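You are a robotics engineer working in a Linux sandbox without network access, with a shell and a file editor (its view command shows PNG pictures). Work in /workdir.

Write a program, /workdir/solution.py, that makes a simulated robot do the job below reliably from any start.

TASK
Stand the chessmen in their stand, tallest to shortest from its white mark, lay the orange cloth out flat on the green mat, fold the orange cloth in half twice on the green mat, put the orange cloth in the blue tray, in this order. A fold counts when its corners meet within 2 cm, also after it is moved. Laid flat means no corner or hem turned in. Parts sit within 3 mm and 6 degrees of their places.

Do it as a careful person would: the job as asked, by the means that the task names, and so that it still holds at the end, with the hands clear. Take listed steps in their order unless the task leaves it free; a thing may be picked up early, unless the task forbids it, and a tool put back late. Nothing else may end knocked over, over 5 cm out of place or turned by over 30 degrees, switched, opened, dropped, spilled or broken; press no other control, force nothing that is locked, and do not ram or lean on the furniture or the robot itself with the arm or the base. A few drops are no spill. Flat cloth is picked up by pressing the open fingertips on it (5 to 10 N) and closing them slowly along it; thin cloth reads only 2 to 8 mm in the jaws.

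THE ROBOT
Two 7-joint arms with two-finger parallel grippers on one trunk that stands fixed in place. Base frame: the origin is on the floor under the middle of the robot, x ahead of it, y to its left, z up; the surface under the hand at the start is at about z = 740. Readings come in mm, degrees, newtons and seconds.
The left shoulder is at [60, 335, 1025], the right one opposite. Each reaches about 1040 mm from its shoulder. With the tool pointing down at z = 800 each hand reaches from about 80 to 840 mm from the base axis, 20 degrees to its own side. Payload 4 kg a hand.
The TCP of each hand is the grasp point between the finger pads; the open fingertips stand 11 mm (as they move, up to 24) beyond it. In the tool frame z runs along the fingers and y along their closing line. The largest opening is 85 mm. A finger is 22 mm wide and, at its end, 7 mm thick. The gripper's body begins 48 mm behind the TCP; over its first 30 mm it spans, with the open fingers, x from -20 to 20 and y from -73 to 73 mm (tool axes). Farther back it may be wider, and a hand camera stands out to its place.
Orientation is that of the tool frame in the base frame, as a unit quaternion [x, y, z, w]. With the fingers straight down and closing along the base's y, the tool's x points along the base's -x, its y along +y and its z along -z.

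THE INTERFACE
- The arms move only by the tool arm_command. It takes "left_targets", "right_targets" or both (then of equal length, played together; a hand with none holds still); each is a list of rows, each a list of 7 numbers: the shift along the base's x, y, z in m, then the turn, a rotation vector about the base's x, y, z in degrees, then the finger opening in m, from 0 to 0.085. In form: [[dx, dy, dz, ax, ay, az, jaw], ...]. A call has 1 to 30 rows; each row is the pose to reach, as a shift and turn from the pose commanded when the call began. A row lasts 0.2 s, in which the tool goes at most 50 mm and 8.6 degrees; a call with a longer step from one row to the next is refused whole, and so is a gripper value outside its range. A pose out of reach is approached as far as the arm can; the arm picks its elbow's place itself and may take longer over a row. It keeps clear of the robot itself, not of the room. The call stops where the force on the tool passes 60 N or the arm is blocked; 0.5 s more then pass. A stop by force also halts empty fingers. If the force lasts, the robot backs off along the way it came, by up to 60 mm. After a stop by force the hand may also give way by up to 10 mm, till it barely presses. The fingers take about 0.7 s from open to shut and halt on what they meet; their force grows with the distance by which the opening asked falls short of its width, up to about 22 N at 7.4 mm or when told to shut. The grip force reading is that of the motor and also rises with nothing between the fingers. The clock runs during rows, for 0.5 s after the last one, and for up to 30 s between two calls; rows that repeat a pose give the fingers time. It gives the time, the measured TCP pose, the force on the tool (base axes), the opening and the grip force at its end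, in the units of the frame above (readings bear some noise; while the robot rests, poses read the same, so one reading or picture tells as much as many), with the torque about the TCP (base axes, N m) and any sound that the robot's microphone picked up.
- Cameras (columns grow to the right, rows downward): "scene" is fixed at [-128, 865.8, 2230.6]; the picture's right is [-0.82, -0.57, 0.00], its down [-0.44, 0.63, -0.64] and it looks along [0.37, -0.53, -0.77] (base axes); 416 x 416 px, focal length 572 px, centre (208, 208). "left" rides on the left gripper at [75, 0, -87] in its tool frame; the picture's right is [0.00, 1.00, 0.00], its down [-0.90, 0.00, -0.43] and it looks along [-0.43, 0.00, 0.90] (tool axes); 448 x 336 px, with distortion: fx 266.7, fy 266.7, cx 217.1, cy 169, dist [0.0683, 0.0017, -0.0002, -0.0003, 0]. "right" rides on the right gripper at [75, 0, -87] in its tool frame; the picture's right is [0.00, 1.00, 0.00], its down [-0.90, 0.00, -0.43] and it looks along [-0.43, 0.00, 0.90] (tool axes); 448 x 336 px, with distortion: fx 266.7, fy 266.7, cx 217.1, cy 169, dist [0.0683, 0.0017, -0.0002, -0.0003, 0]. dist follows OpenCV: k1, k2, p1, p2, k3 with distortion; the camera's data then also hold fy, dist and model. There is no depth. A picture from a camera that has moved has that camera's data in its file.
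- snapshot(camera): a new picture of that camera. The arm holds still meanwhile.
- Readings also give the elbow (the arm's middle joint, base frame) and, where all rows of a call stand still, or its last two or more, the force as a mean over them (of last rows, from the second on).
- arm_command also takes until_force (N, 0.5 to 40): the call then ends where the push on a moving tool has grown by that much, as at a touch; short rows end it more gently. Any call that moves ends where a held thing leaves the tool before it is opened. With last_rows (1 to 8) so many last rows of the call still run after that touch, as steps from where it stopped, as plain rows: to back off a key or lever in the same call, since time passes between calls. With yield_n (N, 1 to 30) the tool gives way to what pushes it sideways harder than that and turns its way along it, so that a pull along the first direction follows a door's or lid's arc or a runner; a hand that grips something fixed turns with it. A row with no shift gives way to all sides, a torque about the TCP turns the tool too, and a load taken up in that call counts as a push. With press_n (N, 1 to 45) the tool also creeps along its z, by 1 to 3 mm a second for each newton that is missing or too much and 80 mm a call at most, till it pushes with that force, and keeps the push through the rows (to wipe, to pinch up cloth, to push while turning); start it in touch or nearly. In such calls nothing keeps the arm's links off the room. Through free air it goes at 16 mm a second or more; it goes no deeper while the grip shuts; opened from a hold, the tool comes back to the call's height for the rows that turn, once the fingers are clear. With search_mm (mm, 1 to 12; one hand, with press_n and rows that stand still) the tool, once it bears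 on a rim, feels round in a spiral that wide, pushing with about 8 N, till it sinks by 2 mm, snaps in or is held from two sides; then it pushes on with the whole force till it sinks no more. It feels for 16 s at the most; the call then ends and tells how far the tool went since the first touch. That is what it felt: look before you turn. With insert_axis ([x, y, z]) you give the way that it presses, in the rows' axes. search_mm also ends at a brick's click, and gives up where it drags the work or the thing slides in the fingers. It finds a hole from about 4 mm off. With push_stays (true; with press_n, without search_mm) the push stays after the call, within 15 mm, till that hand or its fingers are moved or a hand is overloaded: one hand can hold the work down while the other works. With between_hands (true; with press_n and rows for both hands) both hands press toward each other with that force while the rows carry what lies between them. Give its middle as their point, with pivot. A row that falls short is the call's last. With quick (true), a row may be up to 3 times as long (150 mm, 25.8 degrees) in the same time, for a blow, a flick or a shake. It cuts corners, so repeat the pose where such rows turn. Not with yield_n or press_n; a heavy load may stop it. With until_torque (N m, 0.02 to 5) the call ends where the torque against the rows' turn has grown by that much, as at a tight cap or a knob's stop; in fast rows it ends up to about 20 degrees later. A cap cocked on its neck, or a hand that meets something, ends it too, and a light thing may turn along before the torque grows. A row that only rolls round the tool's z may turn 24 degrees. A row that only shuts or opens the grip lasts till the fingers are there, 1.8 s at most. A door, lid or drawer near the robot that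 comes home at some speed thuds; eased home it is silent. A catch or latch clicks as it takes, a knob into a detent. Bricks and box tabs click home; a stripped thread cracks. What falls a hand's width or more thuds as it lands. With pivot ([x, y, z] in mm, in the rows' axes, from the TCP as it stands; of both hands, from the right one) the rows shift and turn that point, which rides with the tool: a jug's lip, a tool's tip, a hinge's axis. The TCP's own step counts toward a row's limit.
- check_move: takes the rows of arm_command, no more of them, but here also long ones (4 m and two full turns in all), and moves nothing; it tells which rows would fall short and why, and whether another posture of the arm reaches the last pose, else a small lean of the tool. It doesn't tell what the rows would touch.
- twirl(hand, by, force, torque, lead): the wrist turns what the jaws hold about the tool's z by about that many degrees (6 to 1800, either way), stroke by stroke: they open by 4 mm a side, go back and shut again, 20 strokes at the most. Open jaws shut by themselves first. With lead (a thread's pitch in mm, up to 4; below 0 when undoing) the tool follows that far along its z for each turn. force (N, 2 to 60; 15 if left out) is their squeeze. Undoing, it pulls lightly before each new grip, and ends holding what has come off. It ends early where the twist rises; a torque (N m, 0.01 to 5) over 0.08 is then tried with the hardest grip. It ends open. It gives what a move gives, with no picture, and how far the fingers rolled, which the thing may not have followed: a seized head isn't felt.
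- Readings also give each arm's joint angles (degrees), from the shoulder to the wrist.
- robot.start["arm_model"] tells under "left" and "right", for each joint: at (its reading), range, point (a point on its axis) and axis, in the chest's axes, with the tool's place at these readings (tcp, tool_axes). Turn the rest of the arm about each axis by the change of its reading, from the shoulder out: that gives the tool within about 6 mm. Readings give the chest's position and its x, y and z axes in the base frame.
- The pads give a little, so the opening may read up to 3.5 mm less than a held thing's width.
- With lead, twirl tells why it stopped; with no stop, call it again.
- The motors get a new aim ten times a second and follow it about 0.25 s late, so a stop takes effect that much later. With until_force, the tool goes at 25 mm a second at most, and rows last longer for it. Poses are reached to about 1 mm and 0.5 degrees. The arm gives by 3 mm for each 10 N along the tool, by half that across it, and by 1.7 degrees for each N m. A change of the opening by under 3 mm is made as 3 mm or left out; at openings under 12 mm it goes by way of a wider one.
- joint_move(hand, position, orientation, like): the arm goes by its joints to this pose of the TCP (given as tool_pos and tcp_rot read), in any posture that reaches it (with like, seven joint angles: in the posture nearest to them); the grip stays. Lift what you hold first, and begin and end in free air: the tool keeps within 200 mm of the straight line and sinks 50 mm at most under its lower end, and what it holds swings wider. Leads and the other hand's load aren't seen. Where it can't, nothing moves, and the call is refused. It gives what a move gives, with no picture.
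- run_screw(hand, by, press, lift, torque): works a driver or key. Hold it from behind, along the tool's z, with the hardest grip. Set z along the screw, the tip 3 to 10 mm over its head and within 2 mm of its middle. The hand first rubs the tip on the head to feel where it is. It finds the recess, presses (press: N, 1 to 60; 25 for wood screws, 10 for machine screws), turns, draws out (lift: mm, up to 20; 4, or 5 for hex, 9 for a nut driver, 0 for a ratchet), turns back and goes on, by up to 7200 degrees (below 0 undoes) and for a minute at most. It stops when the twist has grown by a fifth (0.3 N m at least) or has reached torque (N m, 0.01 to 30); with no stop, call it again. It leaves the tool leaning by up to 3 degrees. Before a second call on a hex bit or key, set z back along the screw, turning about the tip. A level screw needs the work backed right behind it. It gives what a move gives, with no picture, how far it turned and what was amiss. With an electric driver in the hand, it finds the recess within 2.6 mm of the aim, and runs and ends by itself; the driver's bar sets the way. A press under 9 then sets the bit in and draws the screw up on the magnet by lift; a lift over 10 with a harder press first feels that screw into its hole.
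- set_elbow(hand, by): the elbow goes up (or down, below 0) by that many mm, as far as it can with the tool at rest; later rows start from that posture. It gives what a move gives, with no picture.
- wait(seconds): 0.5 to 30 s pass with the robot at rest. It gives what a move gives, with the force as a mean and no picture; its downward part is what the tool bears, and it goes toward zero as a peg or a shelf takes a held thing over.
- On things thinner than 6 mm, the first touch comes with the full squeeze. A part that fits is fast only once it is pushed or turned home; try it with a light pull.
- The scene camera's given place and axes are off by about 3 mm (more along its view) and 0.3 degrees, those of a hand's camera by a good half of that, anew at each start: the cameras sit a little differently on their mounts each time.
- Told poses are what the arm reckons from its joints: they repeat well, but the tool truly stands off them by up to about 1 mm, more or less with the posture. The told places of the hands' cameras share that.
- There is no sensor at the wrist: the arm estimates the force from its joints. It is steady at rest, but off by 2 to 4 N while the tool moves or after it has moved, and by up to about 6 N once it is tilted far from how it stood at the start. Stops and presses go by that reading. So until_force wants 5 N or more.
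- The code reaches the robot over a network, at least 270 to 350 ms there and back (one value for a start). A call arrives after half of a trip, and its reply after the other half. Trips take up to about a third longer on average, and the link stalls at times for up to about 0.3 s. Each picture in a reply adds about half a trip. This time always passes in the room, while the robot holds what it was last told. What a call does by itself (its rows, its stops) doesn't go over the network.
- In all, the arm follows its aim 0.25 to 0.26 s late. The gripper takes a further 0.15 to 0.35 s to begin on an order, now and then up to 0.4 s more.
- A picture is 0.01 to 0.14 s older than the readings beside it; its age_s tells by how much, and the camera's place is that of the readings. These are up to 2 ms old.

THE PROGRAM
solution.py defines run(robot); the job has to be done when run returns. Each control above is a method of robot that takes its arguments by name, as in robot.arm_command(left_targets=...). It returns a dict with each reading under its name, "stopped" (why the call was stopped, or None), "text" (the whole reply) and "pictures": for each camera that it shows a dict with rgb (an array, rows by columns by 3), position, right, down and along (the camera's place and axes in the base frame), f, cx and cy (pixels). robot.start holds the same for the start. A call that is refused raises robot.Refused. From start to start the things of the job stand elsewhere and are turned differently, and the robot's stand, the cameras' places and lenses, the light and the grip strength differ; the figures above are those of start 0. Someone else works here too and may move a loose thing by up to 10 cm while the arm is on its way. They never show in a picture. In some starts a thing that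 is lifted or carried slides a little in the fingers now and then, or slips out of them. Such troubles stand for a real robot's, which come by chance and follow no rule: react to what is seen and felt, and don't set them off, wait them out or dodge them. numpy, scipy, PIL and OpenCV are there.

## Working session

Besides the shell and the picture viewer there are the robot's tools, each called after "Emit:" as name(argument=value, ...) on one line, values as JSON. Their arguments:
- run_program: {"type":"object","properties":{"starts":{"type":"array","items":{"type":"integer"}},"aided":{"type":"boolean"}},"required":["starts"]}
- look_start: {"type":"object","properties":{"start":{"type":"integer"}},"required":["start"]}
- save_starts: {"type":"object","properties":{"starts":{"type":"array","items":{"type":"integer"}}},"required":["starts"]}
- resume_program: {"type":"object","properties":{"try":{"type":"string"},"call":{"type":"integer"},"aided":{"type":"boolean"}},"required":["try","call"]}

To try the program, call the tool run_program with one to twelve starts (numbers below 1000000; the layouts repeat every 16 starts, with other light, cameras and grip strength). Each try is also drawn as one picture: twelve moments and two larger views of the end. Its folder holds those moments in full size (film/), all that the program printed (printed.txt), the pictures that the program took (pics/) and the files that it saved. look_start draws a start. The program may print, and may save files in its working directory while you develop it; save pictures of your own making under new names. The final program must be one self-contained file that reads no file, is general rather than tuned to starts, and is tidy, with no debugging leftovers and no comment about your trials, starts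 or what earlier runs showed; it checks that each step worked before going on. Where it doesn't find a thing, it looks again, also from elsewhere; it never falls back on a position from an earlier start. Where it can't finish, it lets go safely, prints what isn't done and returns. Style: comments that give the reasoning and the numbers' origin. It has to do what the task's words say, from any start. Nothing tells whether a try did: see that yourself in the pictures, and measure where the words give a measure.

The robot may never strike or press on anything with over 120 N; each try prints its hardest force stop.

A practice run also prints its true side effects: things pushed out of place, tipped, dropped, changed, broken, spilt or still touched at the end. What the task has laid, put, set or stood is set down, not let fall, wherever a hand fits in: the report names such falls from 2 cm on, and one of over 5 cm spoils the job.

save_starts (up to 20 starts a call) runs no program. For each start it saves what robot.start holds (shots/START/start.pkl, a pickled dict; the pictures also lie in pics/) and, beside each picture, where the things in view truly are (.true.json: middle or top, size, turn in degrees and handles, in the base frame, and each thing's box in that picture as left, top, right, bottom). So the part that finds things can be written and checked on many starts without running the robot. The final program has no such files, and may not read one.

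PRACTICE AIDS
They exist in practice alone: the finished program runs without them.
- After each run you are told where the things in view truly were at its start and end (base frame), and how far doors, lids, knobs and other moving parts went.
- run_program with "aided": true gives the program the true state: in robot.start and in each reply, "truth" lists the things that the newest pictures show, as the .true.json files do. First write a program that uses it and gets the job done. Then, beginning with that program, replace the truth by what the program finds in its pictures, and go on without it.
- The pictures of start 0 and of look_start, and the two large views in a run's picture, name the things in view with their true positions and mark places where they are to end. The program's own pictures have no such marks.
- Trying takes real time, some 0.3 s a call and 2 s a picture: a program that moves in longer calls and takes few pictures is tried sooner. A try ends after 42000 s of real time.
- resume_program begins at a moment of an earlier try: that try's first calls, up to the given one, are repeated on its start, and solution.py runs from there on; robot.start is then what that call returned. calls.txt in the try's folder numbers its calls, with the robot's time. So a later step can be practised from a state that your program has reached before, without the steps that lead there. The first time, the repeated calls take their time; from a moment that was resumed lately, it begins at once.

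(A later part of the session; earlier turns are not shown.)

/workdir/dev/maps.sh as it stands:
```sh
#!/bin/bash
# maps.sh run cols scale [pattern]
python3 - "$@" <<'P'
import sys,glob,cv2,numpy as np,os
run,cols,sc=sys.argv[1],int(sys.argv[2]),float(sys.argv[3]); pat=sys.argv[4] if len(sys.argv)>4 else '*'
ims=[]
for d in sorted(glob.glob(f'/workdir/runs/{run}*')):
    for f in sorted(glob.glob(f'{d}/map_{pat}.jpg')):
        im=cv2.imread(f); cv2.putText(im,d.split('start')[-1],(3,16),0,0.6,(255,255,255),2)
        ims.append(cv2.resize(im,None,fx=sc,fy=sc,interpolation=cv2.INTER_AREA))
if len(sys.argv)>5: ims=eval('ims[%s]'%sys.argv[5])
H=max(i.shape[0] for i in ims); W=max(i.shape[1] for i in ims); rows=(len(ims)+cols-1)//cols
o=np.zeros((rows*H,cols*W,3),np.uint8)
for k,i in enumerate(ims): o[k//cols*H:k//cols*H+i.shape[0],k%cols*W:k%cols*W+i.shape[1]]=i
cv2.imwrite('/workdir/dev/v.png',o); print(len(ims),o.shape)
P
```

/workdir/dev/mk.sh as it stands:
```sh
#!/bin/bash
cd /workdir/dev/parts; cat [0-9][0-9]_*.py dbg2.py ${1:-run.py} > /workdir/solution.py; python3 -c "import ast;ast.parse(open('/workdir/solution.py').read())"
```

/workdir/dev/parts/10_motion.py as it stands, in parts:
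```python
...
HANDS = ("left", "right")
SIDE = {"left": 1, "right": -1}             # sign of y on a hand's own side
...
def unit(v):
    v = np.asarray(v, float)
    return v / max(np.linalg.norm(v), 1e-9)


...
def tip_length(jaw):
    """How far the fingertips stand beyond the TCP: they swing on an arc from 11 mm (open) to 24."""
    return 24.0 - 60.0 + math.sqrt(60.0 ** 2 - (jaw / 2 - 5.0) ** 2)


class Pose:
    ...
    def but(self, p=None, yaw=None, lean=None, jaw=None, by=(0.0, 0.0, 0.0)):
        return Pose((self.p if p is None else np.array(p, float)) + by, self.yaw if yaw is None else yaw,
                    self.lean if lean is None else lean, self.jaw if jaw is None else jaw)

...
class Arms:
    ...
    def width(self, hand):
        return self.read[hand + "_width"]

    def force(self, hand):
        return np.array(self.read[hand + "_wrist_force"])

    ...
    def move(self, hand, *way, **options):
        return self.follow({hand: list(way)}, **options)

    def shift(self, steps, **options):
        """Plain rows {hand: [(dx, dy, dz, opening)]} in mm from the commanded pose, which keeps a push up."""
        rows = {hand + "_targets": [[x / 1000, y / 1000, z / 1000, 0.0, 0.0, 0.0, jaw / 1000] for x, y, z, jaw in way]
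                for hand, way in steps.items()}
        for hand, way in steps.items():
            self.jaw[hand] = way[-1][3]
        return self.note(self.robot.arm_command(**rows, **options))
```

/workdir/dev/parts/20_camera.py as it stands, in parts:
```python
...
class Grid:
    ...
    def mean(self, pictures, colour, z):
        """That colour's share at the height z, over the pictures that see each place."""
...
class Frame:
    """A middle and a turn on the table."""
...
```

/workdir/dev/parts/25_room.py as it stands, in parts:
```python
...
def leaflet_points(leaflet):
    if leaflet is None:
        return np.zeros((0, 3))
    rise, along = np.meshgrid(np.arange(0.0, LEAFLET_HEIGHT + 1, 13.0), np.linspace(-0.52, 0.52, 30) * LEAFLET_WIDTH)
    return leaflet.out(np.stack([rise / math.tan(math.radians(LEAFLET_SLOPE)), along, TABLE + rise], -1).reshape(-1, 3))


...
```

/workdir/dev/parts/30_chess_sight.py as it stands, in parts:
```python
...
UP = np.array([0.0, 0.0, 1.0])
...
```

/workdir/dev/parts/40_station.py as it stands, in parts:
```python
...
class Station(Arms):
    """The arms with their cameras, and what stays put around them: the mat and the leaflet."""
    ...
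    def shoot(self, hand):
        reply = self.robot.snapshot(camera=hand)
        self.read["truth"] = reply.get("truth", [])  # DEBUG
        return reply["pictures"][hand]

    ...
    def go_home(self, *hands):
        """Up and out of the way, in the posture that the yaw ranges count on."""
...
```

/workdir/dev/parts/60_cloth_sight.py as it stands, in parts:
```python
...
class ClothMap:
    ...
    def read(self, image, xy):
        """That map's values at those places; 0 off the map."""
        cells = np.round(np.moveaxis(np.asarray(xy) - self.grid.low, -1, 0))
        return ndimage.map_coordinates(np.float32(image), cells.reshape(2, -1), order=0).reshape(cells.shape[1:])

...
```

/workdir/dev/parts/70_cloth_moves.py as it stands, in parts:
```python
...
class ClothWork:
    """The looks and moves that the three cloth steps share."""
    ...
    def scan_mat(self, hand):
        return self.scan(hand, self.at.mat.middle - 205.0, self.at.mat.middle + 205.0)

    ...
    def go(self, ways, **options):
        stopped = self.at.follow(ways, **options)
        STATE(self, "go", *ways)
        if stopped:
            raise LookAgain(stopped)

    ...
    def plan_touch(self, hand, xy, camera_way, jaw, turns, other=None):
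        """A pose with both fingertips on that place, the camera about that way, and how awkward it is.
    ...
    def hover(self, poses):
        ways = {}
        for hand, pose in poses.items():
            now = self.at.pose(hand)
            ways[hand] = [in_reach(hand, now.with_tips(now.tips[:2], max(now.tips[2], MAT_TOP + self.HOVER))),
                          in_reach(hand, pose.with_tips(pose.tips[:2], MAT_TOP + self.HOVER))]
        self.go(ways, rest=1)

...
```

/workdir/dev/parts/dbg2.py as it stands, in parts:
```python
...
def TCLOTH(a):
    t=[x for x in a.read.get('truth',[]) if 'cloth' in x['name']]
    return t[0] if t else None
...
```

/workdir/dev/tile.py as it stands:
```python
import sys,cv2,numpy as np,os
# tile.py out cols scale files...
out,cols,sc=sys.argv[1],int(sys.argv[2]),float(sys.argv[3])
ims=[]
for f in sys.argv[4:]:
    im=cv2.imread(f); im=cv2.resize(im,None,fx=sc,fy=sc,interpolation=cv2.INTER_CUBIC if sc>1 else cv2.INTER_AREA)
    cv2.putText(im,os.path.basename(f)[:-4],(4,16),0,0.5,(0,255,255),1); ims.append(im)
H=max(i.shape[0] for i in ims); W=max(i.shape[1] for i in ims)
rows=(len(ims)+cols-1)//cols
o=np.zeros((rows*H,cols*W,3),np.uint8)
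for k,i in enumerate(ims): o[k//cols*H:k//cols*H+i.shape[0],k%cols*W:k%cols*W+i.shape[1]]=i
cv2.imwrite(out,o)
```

Emit:
run_program(starts=[0,1,2,3,6,14], aided=true)

```text
start 0: the program ran to its end; ended at 465 s after 209 calls; force stops 0; side effects: none; picture: runs/033_start0/film.png
truly, at the start (base frame, mm): walnut display stand middle [554.0, 265.0, 750.0], turned -87.0 degrees; brass king middle [433.0, 175.0, 780.0], turned -81.0 degrees; brass queen middle [381.0, 147.0, 775.0], turned 129.0 degrees; brass bishop middle [622.0, 198.0, 770.0], turned -60.0 degrees; brass rook middle [492.0, 254.0, 765.0], turned 3.0 degrees; brass pawn middle [489.0, 160.0, 761.0], turned -56.0 degrees; brass pawn middle [449.0, 334.0, 761.0], turned 17.0 degrees; orange cloth middle [748.0, -397.0, 759.0], its own corners [[668.0, -360.0, 741.0], [669.0, -449.0, 754.0], [839.0, -386.0, 751.0], [753.0, -307.0, 746.0]], 31% lying open; green mat top [512.0, -80.0, 744.0], turned 90.0 degrees; blue tray top [482.0, -406.0, 744.0], turned 93.0 degrees; blue tray middle [482.0, -406.0, 752.0], turned -87.0 degrees; chessmen leaflet middle [786.0, 220.0, 873.0], turned -90.0 degrees
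truly, at the end (base frame, mm): walnut display stand middle [554.0, 265.0, 750.0], turned -87.0 degrees; brass king middle [433.0, 175.0, 780.0], turned -81.0 degrees; brass queen middle [381.0, 147.0, 775.0], turned 129.0 degrees; brass bishop middle [622.0, 198.0, 770.0], turned -60.0 degrees; brass rook middle [492.0, 254.0, 765.0], turned 3.0 degrees; brass pawn middle [489.0, 160.0, 761.0], turned -56.0 degrees; brass pawn middle [449.0, 334.0, 761.0], turned 17.0 degrees; orange cloth middle [520.0, 7.0, 754.0], its own corners [[637.0, -42.0, 745.0], [570.0, 83.0, 745.0], [319.0, 21.0, 753.0], [599.0, 32.0, 762.0]], 38% lying open; green mat top [512.0, -80.0, 744.0], turned 90.0 degrees; blue tray top [482.0, -406.0, 744.0], turned 93.0 degrees; blue tray middle [482.0, -406.0, 752.0], turned -87.0 degrees; chessmen leaflet middle [786.0, 220.0, 873.0], turned -90.0 degrees
time

start 1: the program ran to its end; ended at 437 s after 209 calls; force stops 0; side effects: polishing cloth is still touched; picture: runs/033_start1/film.png
truly, at the start (base frame, mm): walnut display stand middle [588.0, 250.0, 750.0], turned -93.0 degrees; brass king middle [432.0, 146.0, 780.0], turned -103.0 degrees; brass queen middle [446.0, 99.0, 775.0], turned 20.0 degrees; brass bishop middle [511.0, 252.0, 770.0], turned 147.0 degrees; brass rook middle [691.0, 120.0, 765.0], turned 0.0 degrees; brass pawn middle [395.0, 243.0, 761.0], turned -156.0 degrees; brass pawn middle [639.0, 93.0, 761.0], turned 7.0 degrees; orange cloth middle [746.0, -413.0, 760.0], its own corners [[632.0, -375.0, 763.0], [663.0, -449.0, 753.0], [861.0, -411.0, 741.0], [727.0, -330.0, 754.0]], 29% lying open; green mat top [562.0, -130.0, 744.0], turned 90.0 degrees; blue tray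 top [492.0, -479.0, 744.0], turned 97.0 degrees; blue tray middle [492.0, -479.0, 752.0], turned -83.0 degrees; chessmen leaflet middle [836.0, 170.0, 873.0], turned -90.0 degrees
truly, at the end (base frame, mm): walnut display stand middle [588.0, 250.0, 750.0], turned -93.0 degrees; brass king middle [432.0, 146.0, 780.0], turned -103.0 degrees; brass queen middle [446.0, 99.0, 775.0], turned 20.0 degrees; brass bishop middle [511.0, 252.0, 770.0], turned 147.0 degrees; brass rook middle [691.0, 120.0, 765.0], turned 0.0 degrees; brass pawn middle [395.0, 243.0, 761.0], turned -156.0 degrees; brass pawn middle [639.0, 93.0, 761.0], turned 7.0 degrees; orange cloth middle [667.0, -208.0, 760.0], its own corners [[565.0, -181.0, 746.0], [700.0, -290.0, 795.0], [607.0, -192.0, 770.0], [573.0, -68.0, 755.0]], 40% lying open; green mat top [562.0, -130.0, 744.0], turned 90.0 degrees; blue tray top [492.0, -479.0, 744.0], turned 97.0 degrees; blue tray middle [492.0, -479.0, 752.0], turned -83.0 degrees; chessmen leaflet middle [836.0, 170.0, 873.0], turned -90.0 degrees
time

start 2: the program ran to its end; ended at 443 s after 212 calls; force stops 0; side effects: polishing cloth is still touched; picture: runs/033_start2/film.png
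truly, at the start (base frame, mm): walnut display stand middle [564.0, 392.0, 750.0], turned -107.0 degrees; brass king middle [429.0, 331.0, 780.0], turned -112.0 degrees; brass queen middle [379.0, 227.0, 775.0], turned -27.0 degrees; brass bishop middle [470.0, 264.0, 770.0], turned 26.0 degrees; brass rook middle [381.0, 334.0, 765.0], turned -32.0 degrees; brass pawn middle [333.0, 231.0, 761.0], turned 56.0 degrees; brass pawn middle [425.0, 479.0, 761.0], turned -101.0 degrees; orange cloth middle [726.0, -320.0, 758.0], its own corners [[649.0, -272.0, 743.0], [640.0, -360.0, 753.0], [825.0, -323.0, 743.0], [736.0, -219.0, 743.0]], 32% lying open; green mat top [512.0, 20.0, 744.0], turned 90.0 degrees; blue tray top [431.0, -339.0, 744.0], turned 94.0 degrees; blue tray middle [431.0, -339.0, 752.0], turned -86.0 degrees; chessmen leaflet middle [786.0, 320.0, 873.0], turned -90.0 degrees
truly, at the end (base frame, mm): walnut display stand middle [564.0, 392.0, 750.0], turned -107.0 degrees; brass king middle [429.0, 331.0, 780.0], turned -112.0 degrees; brass queen middle [379.0, 227.0, 775.0], turned -27.0 degrees; brass bishop middle [470.0, 264.0, 770.0], turned 26.0 degrees; brass rook middle [381.0, 334.0, 765.0], turned -32.0 degrees; brass pawn middle [333.0, 231.0, 761.0], turned 56.0 degrees; brass pawn middle [425.0, 479.0, 761.0], turned -101.0 degrees; orange cloth middle [623.0, -27.0, 762.0], its own corners [[532.0, -44.0, 745.0], [654.0, -145.0, 770.0], [592.0, -81.0, 799.0], [534.0, 136.0, 752.0]], 39% lying open; green mat top [512.0, 20.0, 744.0], turned 90.0 degrees; blue tray top [431.0, -339.0, 744.0], turned 94.0 degrees; blue tray middle [431.0, -339.0, 752.0], turned -86.0 degrees; chessmen leaflet middle [786.0, 320.0, 873.0],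 turned -90.0 degrees
time

start 3: the program crashed; ended at 184 s after 87 calls; force stops 0; side effects: none; picture: runs/033_start3/film.png
truly, at the start (base frame, mm): walnut display stand middle [556.0, 436.0, 750.0], turned 88.0 degrees; brass king middle [423.0, 389.0, 780.0], turned -68.0 degrees; brass queen middle [491.0, 298.0, 775.0], turned -144.0 degrees; brass bishop middle [433.0, 323.0, 770.0], turned 145.0 degrees; brass rook middle [494.0, 459.0, 765.0], turned 119.0 degrees; brass pawn middle [385.0, 316.0, 761.0], turned -42.0 degrees; brass pawn middle [375.0, 395.0, 761.0], turned 166.0 degrees; orange cloth middle [663.0, -273.0, 756.0], its own corners [[614.0, -178.0, 756.0], [564.0, -277.0, 741.0], [772.0, -310.0, 741.0], [747.0, -177.0, 741.0]], 38% lying open; green mat top [462.0, 70.0, 744.0], turned 90.0 degrees; blue tray top [413.0, -266.0, 744.0], turned 76.0 degrees; chessmen leaflet middle [736.0, 370.0, 873.0], turned -90.0 degrees; blue tray middle [413.0, -266.0, 752.0], turned -104.0 degrees
truly, at the end (base frame, mm): walnut display stand middle [556.0, 436.0, 750.0], turned 88.0 degrees; brass king middle [423.0, 389.0, 780.0], turned -68.0 degrees; brass queen middle [491.0, 298.0, 775.0], turned -144.0 degrees; brass bishop middle [433.0, 323.0, 770.0], turned 145.0 degrees; brass rook middle [494.0, 459.0, 765.0], turned 119.0 degrees; brass pawn middle [385.0, 316.0, 761.0], turned -42.0 degrees; brass pawn middle [375.0, 395.0, 761.0], turned 166.0 degrees; orange cloth middle [663.0, -271.0, 755.0], its own corners [[610.0, -177.0, 755.0], [564.0, -277.0, 741.0], [773.0, -311.0, 741.0], [746.0, -161.0, 746.0]], 40% lying open; green mat top [462.0, 70.0, 744.0], turned 90.0 degrees; blue tray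 top [413.0, -266.0, 744.0], turned 76.0 degrees; blue tray middle [413.0, -266.0, 752.0], turned -104.0 degrees; chessmen leaflet middle [736.0, 370.0, 873.0], turned -90.0 degrees
solution.py:1526: RuntimeWarning: Mean of empty slice.
  middle = cloth.points.mean(axis=0)
  ret = um.true_divide(
solution.py:1436: RuntimeWarning: Mean of empty slice.
  middle, tips = points.mean(axis=0), [points[np.argmax(points @ toward(angle))] for angle in range(0, 360, 45)]
Traceback (most recent call last):
  File "solution.py", line 1636, in run
    try: Spreading(w).run(); print('flat',at.read['clock'])
         ~~~~~~~~~~~~~~~~^^
  File "solution.py", line 1579, in run
    self.open_from_one_corner(cloth)
    ~~~~~~~~~~~~~~~~~~~~~~~~~^^^^^^^
  File "solution.py", line 1454, in open_from_one_corner
    corner = self.take("right", self.any_hold(cloth), -1.0)
                                ~~~~~~~~~~~~~^^^^^^^
  File "solution.py", line 1436, in any_hold
    middle, tips = points.mean(axis=0), [points[np.argmax(points @ toward(angle))] for angle in range(0, 360, 45)]
                                                ~~~~~~~~~^^^^^^^^^^^^^^^^^^^^^^^^
ValueError: attempt to get argmax of an empty sequence

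start 6: the program ran to its end; ended at 448 s after 220 calls; force stops 0; side effects: polishing cloth is still touched; picture: runs/033_start6/film.png
truly, at the start (base frame, mm): walnut display stand middle [638.0, 326.0, 750.0], turned -91.0 degrees; brass king middle [523.0, 222.0, 780.0], turned -88.0 degrees; brass queen middle [444.0, 397.0, 775.0], turned 146.0 degrees; brass bishop middle [724.0, 190.0, 770.0], turned -25.0 degrees; brass rook middle [546.0, 325.0, 765.0], turned 95.0 degrees; brass pawn middle [461.0, 261.0, 761.0], turned 45.0 degrees; brass pawn middle [699.0, 392.0, 761.0], turned -19.0 degrees; orange cloth middle [808.0, -363.0, 758.0], its own corners [[738.0, -312.0, 744.0], [715.0, -395.0, 756.0], [905.0, -367.0, 742.0], [885.0, -251.0, 741.0]], 34% lying open; green mat top [612.0, -30.0, 744.0], turned 90.0 degrees; blue tray top [559.0, -392.0, 744.0], turned 71.0 degrees; blue tray middle [559.0, -392.0, 752.0], turned -109.0 degrees; chessmen leaflet middle [886.0, 270.0, 873.0], turned -90.0 degrees
truly, at the end (base frame, mm): walnut display stand middle [638.0, 326.0, 750.0], turned -91.0 degrees; brass king middle [523.0, 222.0, 780.0], turned -88.0 degrees; brass bishop middle [724.0, 190.0, 770.0], turned -25.0 degrees; brass pawn middle [461.0, 261.0, 761.0], turned 45.0 degrees; brass pawn middle [699.0, 392.0, 761.0], turned -19.0 degrees; orange cloth middle [663.0, -130.0, 758.0], its own corners [[627.0, -43.0, 751.0], [495.0, -57.0, 745.0], [670.0, -35.0, 745.0], [757.0, -190.0, 771.0]], 41% lying open; green mat top [612.0, -30.0, 744.0], turned 90.0 degrees; blue tray middle [559.0, -392.0, 752.0], turned -109.0 degrees; chessmen leaflet middle [886.0, 270.0, 873.0], turned -90.0 degrees
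time

start 14: the program ran to its end; ended at 445 s after 207 calls; force stops 0; side effects: polishing cloth is still touched; picture: runs/033_start14/film.png
truly, at the start (base frame, mm): walnut display stand middle [583.0, 457.0, 750.0], turned 78.0 degrees; brass king middle [429.0, 284.0, 780.0], turned -89.0 degrees; brass queen middle [639.0, 286.0, 775.0], turned 62.0 degrees; brass bishop middle [485.0, 311.0, 770.0], turned -155.0 degrees; brass rook middle [464.0, 428.0, 765.0], turned -13.0 degrees; brass pawn middle [605.0, 216.0, 761.0], turned -40.0 degrees; brass pawn middle [437.0, 513.0, 761.0], turned 89.0 degrees; orange cloth middle [818.0, -307.0, 757.0], its own corners [[725.0, -247.0, 741.0], [720.0, -333.0, 758.0], [920.0, -340.0, 741.0], [826.0, -214.0, 744.0]], 32% lying open; green mat top [562.0, 20.0, 744.0], turned 90.0 degrees; blue tray top [508.0, -329.0, 744.0], turned 73.0 degrees; blue tray middle [508.0, -329.0, 752.0], turned -107.0 degrees
truly, at the end (base frame, mm): walnut display stand middle [583.0, 457.0, 750.0], turned 78.0 degrees; brass king middle [429.0, 284.0, 780.0], turned -89.0 degrees; brass queen middle [639.0, 286.0, 775.0], turned 62.0 degrees; brass bishop middle [485.0, 311.0, 770.0], turned -155.0 degrees; brass rook middle [464.0, 428.0, 765.0], turned -13.0 degrees; brass pawn middle [605.0, 216.0, 761.0], turned -40.0 degrees; brass pawn middle [437.0, 513.0, 761.0], turned 89.0 degrees; orange cloth middle [604.0, -72.0, 760.0], its own corners [[484.0, 75.0, 745.0], [577.0, -76.0, 758.0], [743.0, -117.0, 781.0], [533.0, -93.0, 746.0]], 39% lying open; green mat top [562.0, 20.0, 744.0], turned 90.0 degrees; blue tray middle [508.0, -329.0, 752.0], turned -107.0 degrees; chessmen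 leaflet middle [836.0, 320.0, 873.0], turned -90.0 degrees
time
```

```bash
cd /workdir; for s in 0 1 2 3 6 14; do echo "== $s"; grep -E "AGAIN|^lay|^span|smooth|pinch|>" runs/033_start$s/log.txt | sed -E 's/ F \[[^]]*\]//g; s/the commanded pose.*//' | cut -c1-130 | head -32; done; dev/maps.sh 033 8 0.5 '*scan'
```

```text
== 0
  pinch t73 r [782 -334 766] y-295 l1 w4.8
  pinch t207 r [486 -10 770] y-53 l0 w2.8
  pinch t240 l [500 -164 770] y115 l1 w10.8
lay True {'left': 45.0, 'right': -225.0} 155.13
span 229.66
  pinch t302 r [412 40 770] y-51 l0 w4.8
  pinch t415 l [646 38 770] y34 l0 w4.0
  pinch t431 r [421 55 770] y-230 l0 w6.8
lay False {'left': 135.0, 'right': -135.0} -4.45
span 230.95
== 1
  pinch t68 r [769 -355 766] y-95 l0 w3.6
  pinch t106 l [585 -170 772] y195 l1 w4.4
lay False {'left': 135.0, 'right': 45.00000000000003} 138.42
span 181.67
  pinch t156 r [625 -75 770] y-141 l0 w2.9
  pinch t194 l [560 -147 771] y183 l0 w3.1
lay False {'left': 135.0, 'right': 45.0} 138.20
span 221.72
  pinch t246 r [618 -255 770] y-230 l0 w4.7
  pinch t287 l [566 -96 769] y149 l0 w2.3
lay False {'left': 135.0, 'right': 44.99999999999997} 128.55
span 231.49
  pinch t339 r [510 -108 771] y-270 l0 w5.7
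  pinch t411 r [701 -324 767] y-269 l0 w12.7
== 2
  pinch t65 r [747 -246 767] y-65 l0 w0.0
LOOK AGAIN the fingers took no cloth
  pinch t108 r [753 -238 767] y-77 l0 w0.0
LOOK AGAIN the fingers took no cloth
  pinch t148 r [742 -240 766] y-71 l0 w3.3
  pinch t244 l [551 73 770] y167 l1 w2.7
lay False {'left': 135.0, 'right': -315.0} 119.39
span 232.09
  pinch t310 r [574 132 770] y-130 l0 w2.7
  pinch t346 l [491 53 770] y149 l0 w3.9
lay False {'left': 135.0, 'right': 45.000000000000014} 132.69
span 231.98
  pinch t395 r [351 -91 768] y24 l0 w2.4
 > stopped in row 5 (right hand): the held thing left the tool; 
== 3
  pinch t75 r [737 -204 766] y-110 l1 w2.0
== 6
  pinch t65 r [868 -285 767] y-124 l30 w2.0
  pinch t186 r [575 37 769] y-60 l0 w0.0
LOOK AGAIN the fingers took no cloth
  pinch t226 r [570 35 770] y-56 l0 w1.2
  pinch t345 r [562 26 770] y-49 l0 w2.9
  pinch t379 l [664 -8 770] y169 l1 w3.6
lay False {'left': 135.0, 'right': 45.00000000000003} 120.14
span 230.21
  pinch t426 r [679 82 770] y-131 l5 w2.3
== 14
  pinch t73 r [839 -231 768] y-52 l26 w2.0
  pinch t109 l [578 38 771] y85 l1 w5.6
lay True {'left': 45.0, 'right': -225.0} 129.18
span 222.34
  pinch t166 l [470 131 770] y132 l0 w0.4
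LOOK AGAIN the fingers took no cloth
  pinch t218 l [469 130 770] y137 l0 w3.6
  pinch t229 r [465 -96 770] y-137 l0 w4.4
lay False {'left': 135.0, 'right': -135.0} 88.83
span 229.99
  pinch t284 r [628 -96 770] y-231 l0 w5.2
  pinch t324 l [565 4 771] y181 l0 w4.4
lay False {'left': 135.0, 'right': 45.000000000000014} 137.66
span 217.17
  pinch t373 r [400 130 770] y-63 l0 w4.0
61 (1880, 1880, 3)
```

View /workdir/dev/v.png

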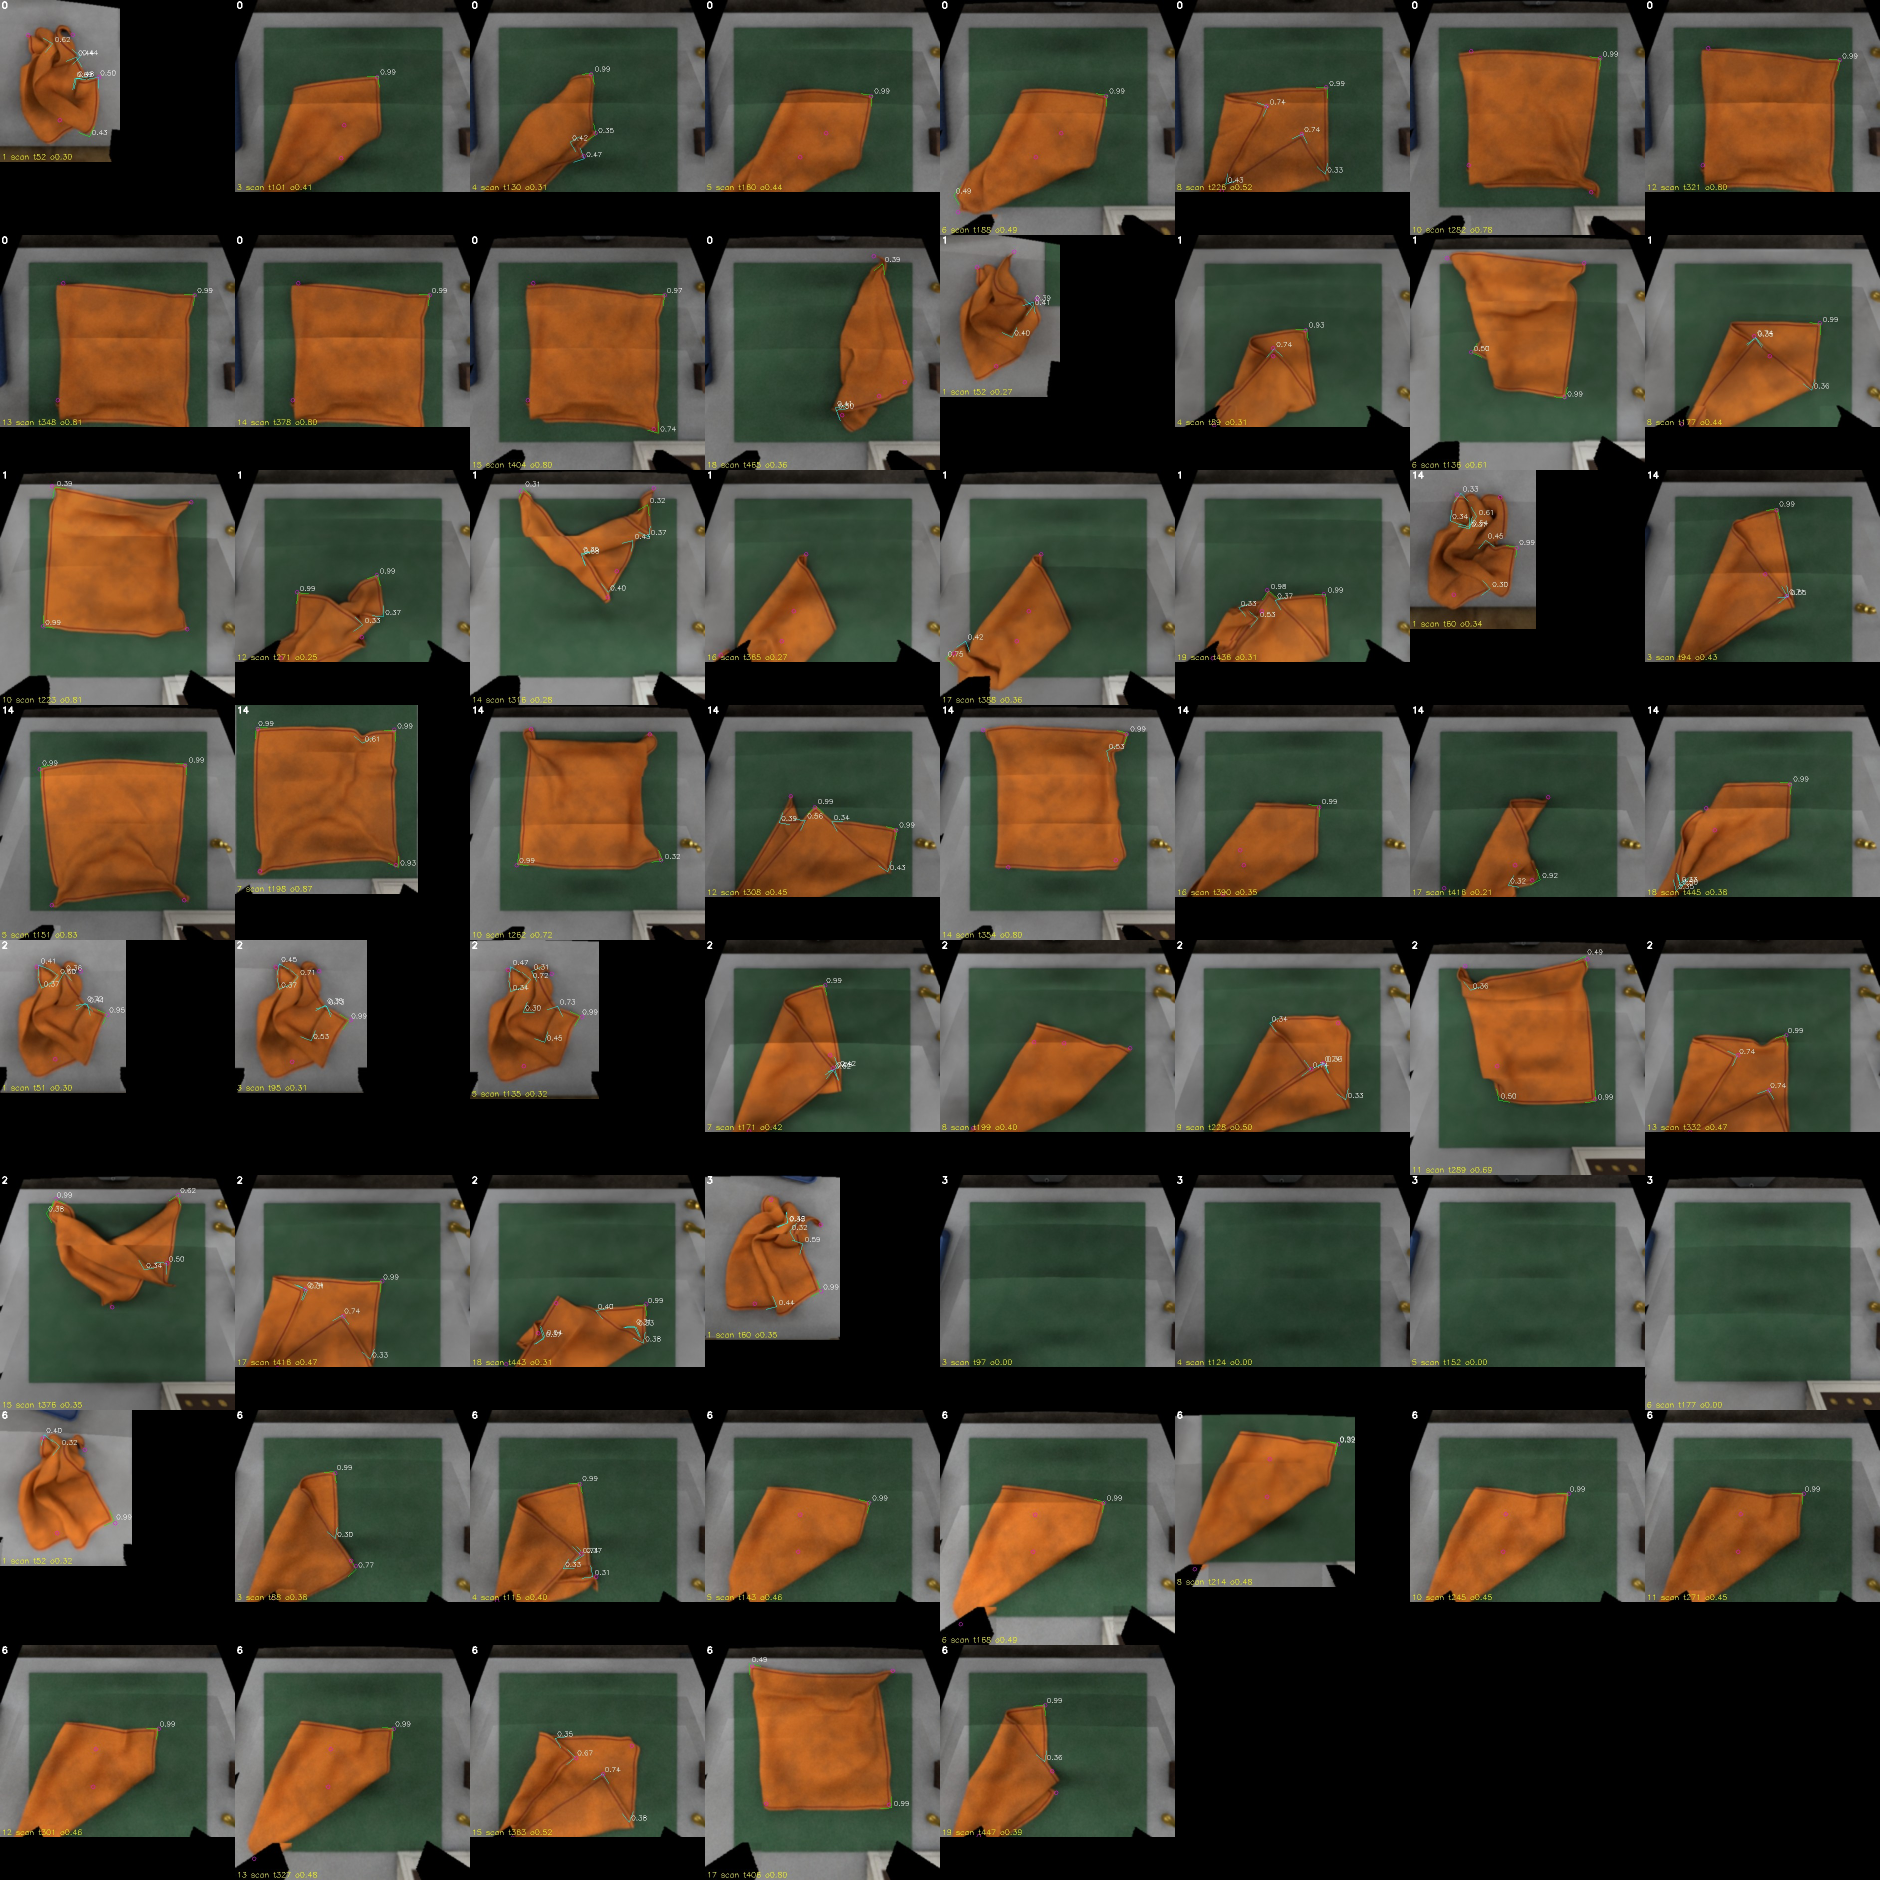

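```bash
cd /workdir && for r in 032_start0 033_start0 033_start1 033_start2 033_start3 033_start6 033_start14; do echo $r $(stat -c %y runs/$r/solution.py runs/$r/map_001_scan.jpg runs/$r/log.txt runs/$r/film.png runs/$r/pics/000_left.png | cut -c12-19); done; grep -h -A3 -B1 "pinch t75" runs/033_start3/log.txt | cut -c1-200;  grep -h -A2 -B1 -E "pinch t(186|226|345)" runs/033_start6/log.txt | cut -c1-200; grep -h -A2 -B1 -E "pinch t(302)" runs/033_start0/log.txt | cut -c1-200; grep -h taut runs/033_start*/log.txt | cut -c1-200; python3 dev/tile.py dev/v.png 6 1.5 runs/033_start3/map_002_close.jpg runs/033_start6/map_0{07,09,14}_close.jpg runs/033_start0/map_011_close.jpg runs/033_start14/map_006_close.jpg runs/033_start2/map_00{2,4,6}_close.jpg runs/033_start0/map_007_close.jpg runs/033_start14/map_00{8,9}_close.jpg
```

```text
032_start0 13:14:49 13:15:36 13:22:16 00:00:00 00:00:00
033_start0 13:36:19 13:37:12 13:55:51 00:00:00 00:00:00
033_start1 13:36:18 13:37:12 13:59:25 00:00:00 00:00:00
033_start2 13:36:18 13:37:10 13:56:59 00:00:00 00:00:00
033_start3 13:36:17 13:37:18 13:39:41 00:00:00 00:00:00
033_start6 13:36:19 13:37:12 13:54:23 00:00:00 00:00:00
033_start14 13:36:19 13:37:21 13:58:18 00:00:00 00:00:00
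  press t72 r [737 -204 762] y-111 l0 F [-1.2 1. 6.5] w50.7
  pinch t75 r [737 -204 766] y-110 l1 F [-1. 0.8 7.8] w2.0
  go t82 r [325 198 1188] y-45 l13 F [0.2 0.4 -2.4] w0.0
  go t90 r [626 -97 803] y-45 l0 F [-2.1 0.7 -2.3] w0.0
  go t92 l [320 68 944] y-0 l0 F [-1.6 -0.5 0.9] w85.1
  press t184 r [574 36 766] y-60 l0 F [-2.5 -4.3 7.4] w50.4
  pinch t186 r [575 37 769] y-60 l0 F [-0.5 -1.8 5.3] w0.0
LOOK AGAIN the fingers took no cloth
  go t212 r [599 -84 943] y-0 l0 F [-0.7 0.4 0.9] w85.2
--
  press t224 r [569 34 766] y-56 l0 F [-3. -0.5 7. ] w50.4
  pinch t226 r [570 35 770] y-56 l0 F [-1.4 1.2 4.7] w1.2
  go t231 r [470 98 1184] y-45 l13 F [1. -1.1 1.5] w0.8
  go t237 r [775 -198 803] y-45 l2 F [-0.7 -1.4 -0.2] w0.8
--
  press t343 r [561 26 766] y-49 l0 F [-3.8 -1.4 7.2] w50.1
  pinch t345 r [562 26 770] y-49 l0 F [-1.9 -2.8 5.5] w2.9
  go t349 r [470 98 1183] y-45 l13 F [-0.6 -0.8 0.3] w2.9
  go t356 r [774 -197 803] y-45 l2 F [0.1 -1.2 -1.2] w2.9
  press t300 r [412 39 766] y-51 l0 F [-0.4 -0.7 7.2] w50.4
  pinch t302 r [412 40 770] y-51 l0 F [0.5 0.3 5.9] w4.8
  go t306 r [374 50 1185] y-45 l9 F [2.3 -1.1 0.2] w0.0
  go t312 r [676 -246 803] y-45 l0 F [1. -0.1 0.3] w0.0
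  taut t252 l [326 41 1089] y45 l12 F [1.8 -3.5 -1.1] w4.0 r [327 -202 1089] y-225 l12 F [0.9 1.6 0.3] w2.8
  taut t439 l [660 42 1089] y135 l14 F [-0.1 -0.4 -0.9] w3.6 r [662 -203 1089] y-135 l12 F [0.2 2.2 0.3] w0.0
  taut t113 l [699 -28 1089] y134 l24 F [-1. -2. -0.7] w2.9 r [707 -226 1090] y7 l14 F [0.3 5.4 -0.5] w2.3
  taut t201 l [704 -10 1088] y135 l22 F [0. -1.1 0. ] w2.9 r [708 -248 1089] y6 l13 F [0.2 1.3 0.9] w2.9
  taut t294 l [705 -5 1090] y135 l22 F [-2.3 0.3 -1. ] w2.3 r [708 -252 1088] y6 l13 F [-0.6 -0.5 0.4] w2.9
  taut t120 l [376 137 1089] y45 l12 F [1. -0.8 -0.9] w2.8 r [376 -99 1089] y-225 l12 F [-2. 3.3 -0.7] w2.0
  taut t236 l [708 143 1090] y135 l15 F [0.3 -1.6 -1. ] w3.2 r [708 -102 1090] y-135 l16 F [-0.2 3. -0.4] w2.4
  taut t331 l [708 136 1089] y135 l16 F [0.1 -0.4 0.6] w2.4 r [709 -96 1090] y18 l17 F [0.5 2.8 -0.6] w2.8
  taut t255 l [661 141 1089] y135 l12 F [1.2 -0.7 0.1] w2.7 r [660 -104 1090] y-289 l13 F [0.6 1.8 2.7] w1.5
  taut t354 l [661 142 1089] y135 l13 F [2. 1.7 0.7] w2.4 r [660 -104 1089] y20 l12 F [1.7 1.9 2.8] w2.4
  taut t386 l [754 92 1091] y135 l23 F [0.2 -0.8 0. ] w3.2 r [754 -154 1089] y13 l21 F [0.5 3.3 -0.8] w2.9
```

View /workdir/dev/v.png

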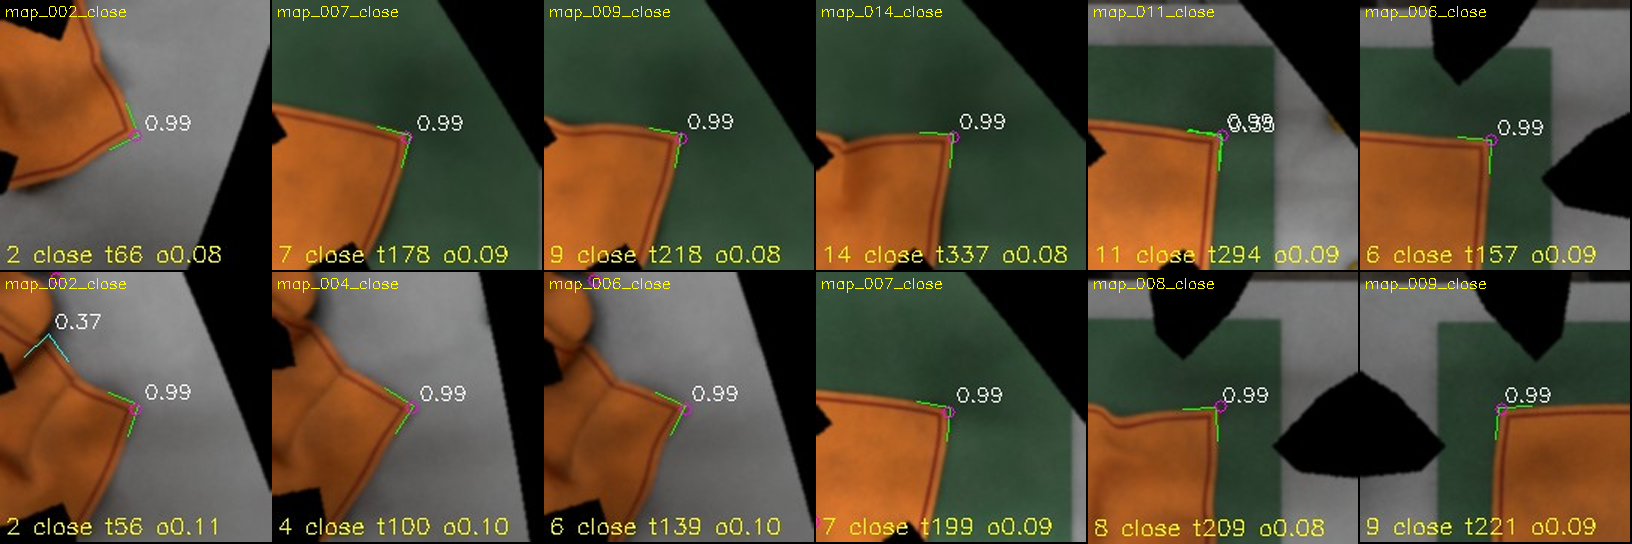

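```bash
cd /workdir && cat > dev/parts/e3.py <<'E'
def setup(robot,mat):
    at=Station(robot); at.gains={h:np.array([1.15,1.2,1.25]) for h in HANDS}; at.mat=Frame(mat,0.0); at.leaflet=Frame((mat[0]+178,mat[1]+300),0.0)
    w=ClothWork(at,leaflet_points(at.leaflet)); return at,w
def run(robot):
    at,w=setup(robot,(512,-80))
    at.go_home('right'); w.scan_mat('left'); at.go_home('left')
    T=lambda:np.array(TCLOTH(at)['own_corners'])[:,:2]
    V=[('n1',50,7,1,1),('n5',50,7,5,1),('pn',50,8,6,None),('n5_60',60,9,5,1),('n1_norise',50,7,1,0),('n8_10',50,10,8,0.7)]
    for h in HANDS:
      for k in (0,1):
        for name,op,press,n,rise in V:
            c=T(); mid=c.mean(0); mine=sorted([p for p in c if (p[1]-mid[1])*SIDE[h]>0],key=lambda p:p[0])[k]
            inward=unit(mid-mine)
            pose,cost=w.plan_touch(h,mine+inward*32,inward,op,{0:0,180:1})
            w.hover({h:pose}) if name=='n1' else w.go({h:[pose.but(by=UP*30)]})
            w.press({h:pose},press); t0=at.read['clock']
            js=list(np.linspace(op,0,n+1)[1:])+[0]*4
            if rise is None: at.shift({h:[(0,0,0,j) for j in js]},press_n=press)
            else: at.shift({h:[(0,0,rise*(tip_length(j)-tip_length(op)),j) for j in js]})
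            r=(TCLOTH(at)['top_z']-744,at.width(h),at.force(h)[2],at.read['clock']-t0)
            p=at.pose(h); at.move(h,p.but(by=(*(inward*12),45))); w2=at.width(h)
            at.move(h,p.but(by=UP*2),step=20)
            at.shift({h:[(0,0,0,0)]*2},press_n=5)
            at.shift({h:[(0,0,tip_length(j)-tip_length(0),j) for j in list(np.linspace(0,op,6)[1:])+[op]*2]})
            at.move(h,at.pose(h).but(by=UP*30)); at.shoot(h)
            print(h[0],k,name,'ridge %.0f w%.1f F%.0f dt%.1f'%r,'lifted w',w2,'after',TCLOTH(at)['top_z']-744,TCLOTH(at)['lies_open'])
      at.go_home(h)
    w.scan_mat('left')
E
dev/mk.sh e3.py
```

```text
(no output)
```

Emit:
resume_program(try="014_start0", call=77, aided=true)

```text
start 0: the program ran to its end; ended at 727 s after 283 calls; force stops 0; side effects: none; picture: runs/034_start0/film.png
truly, at the start (base frame, mm): walnut display stand middle [554.0, 265.0, 750.0], turned -87.0 degrees; brass king middle [433.0, 175.0, 780.0], turned -81.0 degrees; brass queen middle [381.0, 147.0, 775.0], turned 129.0 degrees; brass bishop middle [622.0, 198.0, 770.0], turned -60.0 degrees; brass rook middle [492.0, 254.0, 765.0], turned 3.0 degrees; brass pawn middle [489.0, 160.0, 761.0], turned -56.0 degrees; brass pawn middle [449.0, 334.0, 761.0], turned 17.0 degrees; orange cloth middle [748.0, -397.0, 759.0], its own corners [[668.0, -360.0, 741.0], [669.0, -449.0, 754.0], [839.0, -386.0, 751.0], [753.0, -307.0, 746.0]], 31% lying open; green mat top [512.0, -80.0, 744.0], turned 90.0 degrees; blue tray top [482.0, -406.0, 744.0], turned 93.0 degrees; blue tray middle [482.0, -406.0, 752.0], turned -87.0 degrees; chessmen leaflet middle [786.0, 220.0, 873.0], turned -90.0 degrees
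truly, at the end (base frame, mm): walnut display stand middle [554.0, 265.0, 750.0], turned -87.0 degrees; brass king middle [433.0, 175.0, 780.0], turned -81.0 degrees; brass queen middle [381.0, 147.0, 775.0], turned 129.0 degrees; brass bishop middle [622.0, 198.0, 770.0], turned -60.0 degrees; brass rook middle [492.0, 254.0, 765.0], turned 3.0 degrees; brass pawn middle [489.0, 160.0, 761.0], turned -56.0 degrees; brass pawn middle [449.0, 334.0, 761.0], turned 17.0 degrees; orange cloth middle [491.0, -100.0, 753.0], its own corners [[347.0, 21.0, 748.0], [639.0, 7.0, 745.0], [530.0, -252.0, 748.0], [447.0, -245.0, 745.0]], 66% lying open; green mat top [512.0, -80.0, 744.0], turned 90.0 degrees; blue tray top [482.0, -406.0, 744.0], turned 93.0 degrees; blue tray middle [482.0, -406.0, 752.0], turned -87.0 degrees; chessmen leaflet middle [786.0, 220.0, 873.0], turned -90.0 degrees
l 0 n1 ridge 24 w6.0 F7 dt2.0 lifted w 3.2 after 22.0 0.92
l 0 n5 ridge 25 w3.6 F9 dt8.6 lifted w 3.2 after 23.0 0.92
l 0 pn ridge 26 w3.2 F7 dt8.9 lifted w 3.2 after 22.0 0.9
l 0 n5_60 ridge 30 w5.6 F10 dt8.4 lifted w 3.2 after 20.0 0.89
l 0 n1_norise ridge 27 w4.0 F14 dt6.6 lifted w 3.6 after 25.0 0.89
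l 0 n8_10 ridge 24 w7.2 F11 dt9.5 lifted w 3.2 after 20.0 0.88
l 1 n1 ridge 24 w3.6 F6 dt2.3 lifted w 2.4 after 18.0 0.9
l 1 n5 ridge 18 w2.8 F6 dt8.3 lifted w 2.8 after 16.0 0.91
l 1 pn ridge 20 w7.6 F8 dt8.9 lifted w 2.4 after 14.0 0.94
l 1 n5_60 ridge 22 w4.0 F9 dt8.5 lifted w 3.2 after 22.0 0.91
l 1 n1_norise ridge 23 w3.6 F12 dt6.7 lifted w 3.2 after 21.0 0.93
l 1 n8_10 ridge 22 w7.2 F9 dt9.2 lifted w 0.0 after 20.0 0.94
r 0 n1 ridge 26 w6.4 F5 dt2.4 lifted w 2.4 after 17.0 0.94
r 0 n5 ridge 29 w8.4 F6 dt8.5 lifted w 2.8 after 30.0 0.89
r 0 pn ridge 43 w3.2 F7 dt4.0 lifted w 3.2 after 38.0 0.87
r 0 n5_60 ridge 36 w6.0 F8 dt8.3 lifted w 3.6 after 38.0 0.83
r 0 n1_norise ridge 37 w12.4 F13 dt3.3 lifted w 12.0 after 40.0 0.81
r 0 n8_10 ridge 39 w6.8 F13 dt9.5 lifted w 2.8 after 41.0 0.79
r 1 n1 ridge 41 w4.4 F7 dt2.4 lifted w 2.8 after 41.0 0.74
r 1 n5 ridge 41 w2.8 F4 dt8.0 lifted w 2.8 after 41.0 0.72
r 1 pn ridge 41 w7.2 F9 dt8.8 lifted w 2.8 after 41.0 0.72
r 1 n5_60 ridge 41 w4.8 F7 dt7.7 lifted w 2.8 after 41.0 0.68
r 1 n1_norise ridge 42 w2.8 F9 dt2.5 lifted w 2.8 after 42.0 0.67
r 1 n8_10 ridge 42 w4.8 F7 dt8.5 lifted w 2.8 after 43.0 0.66
```

```bash
cd /workdir; ls runs/034_start0/pics/*.png | wc -l; python3 dev/tile.py dev/v.png 5 0.8 $(ls runs/034_start0/pics/*.png | tail -27 | sed -n '1p;2p;7p;8p;13p;14p;15p;19p;24p') runs/034_start0/map_002_scan.jpg
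```

```text
31
```

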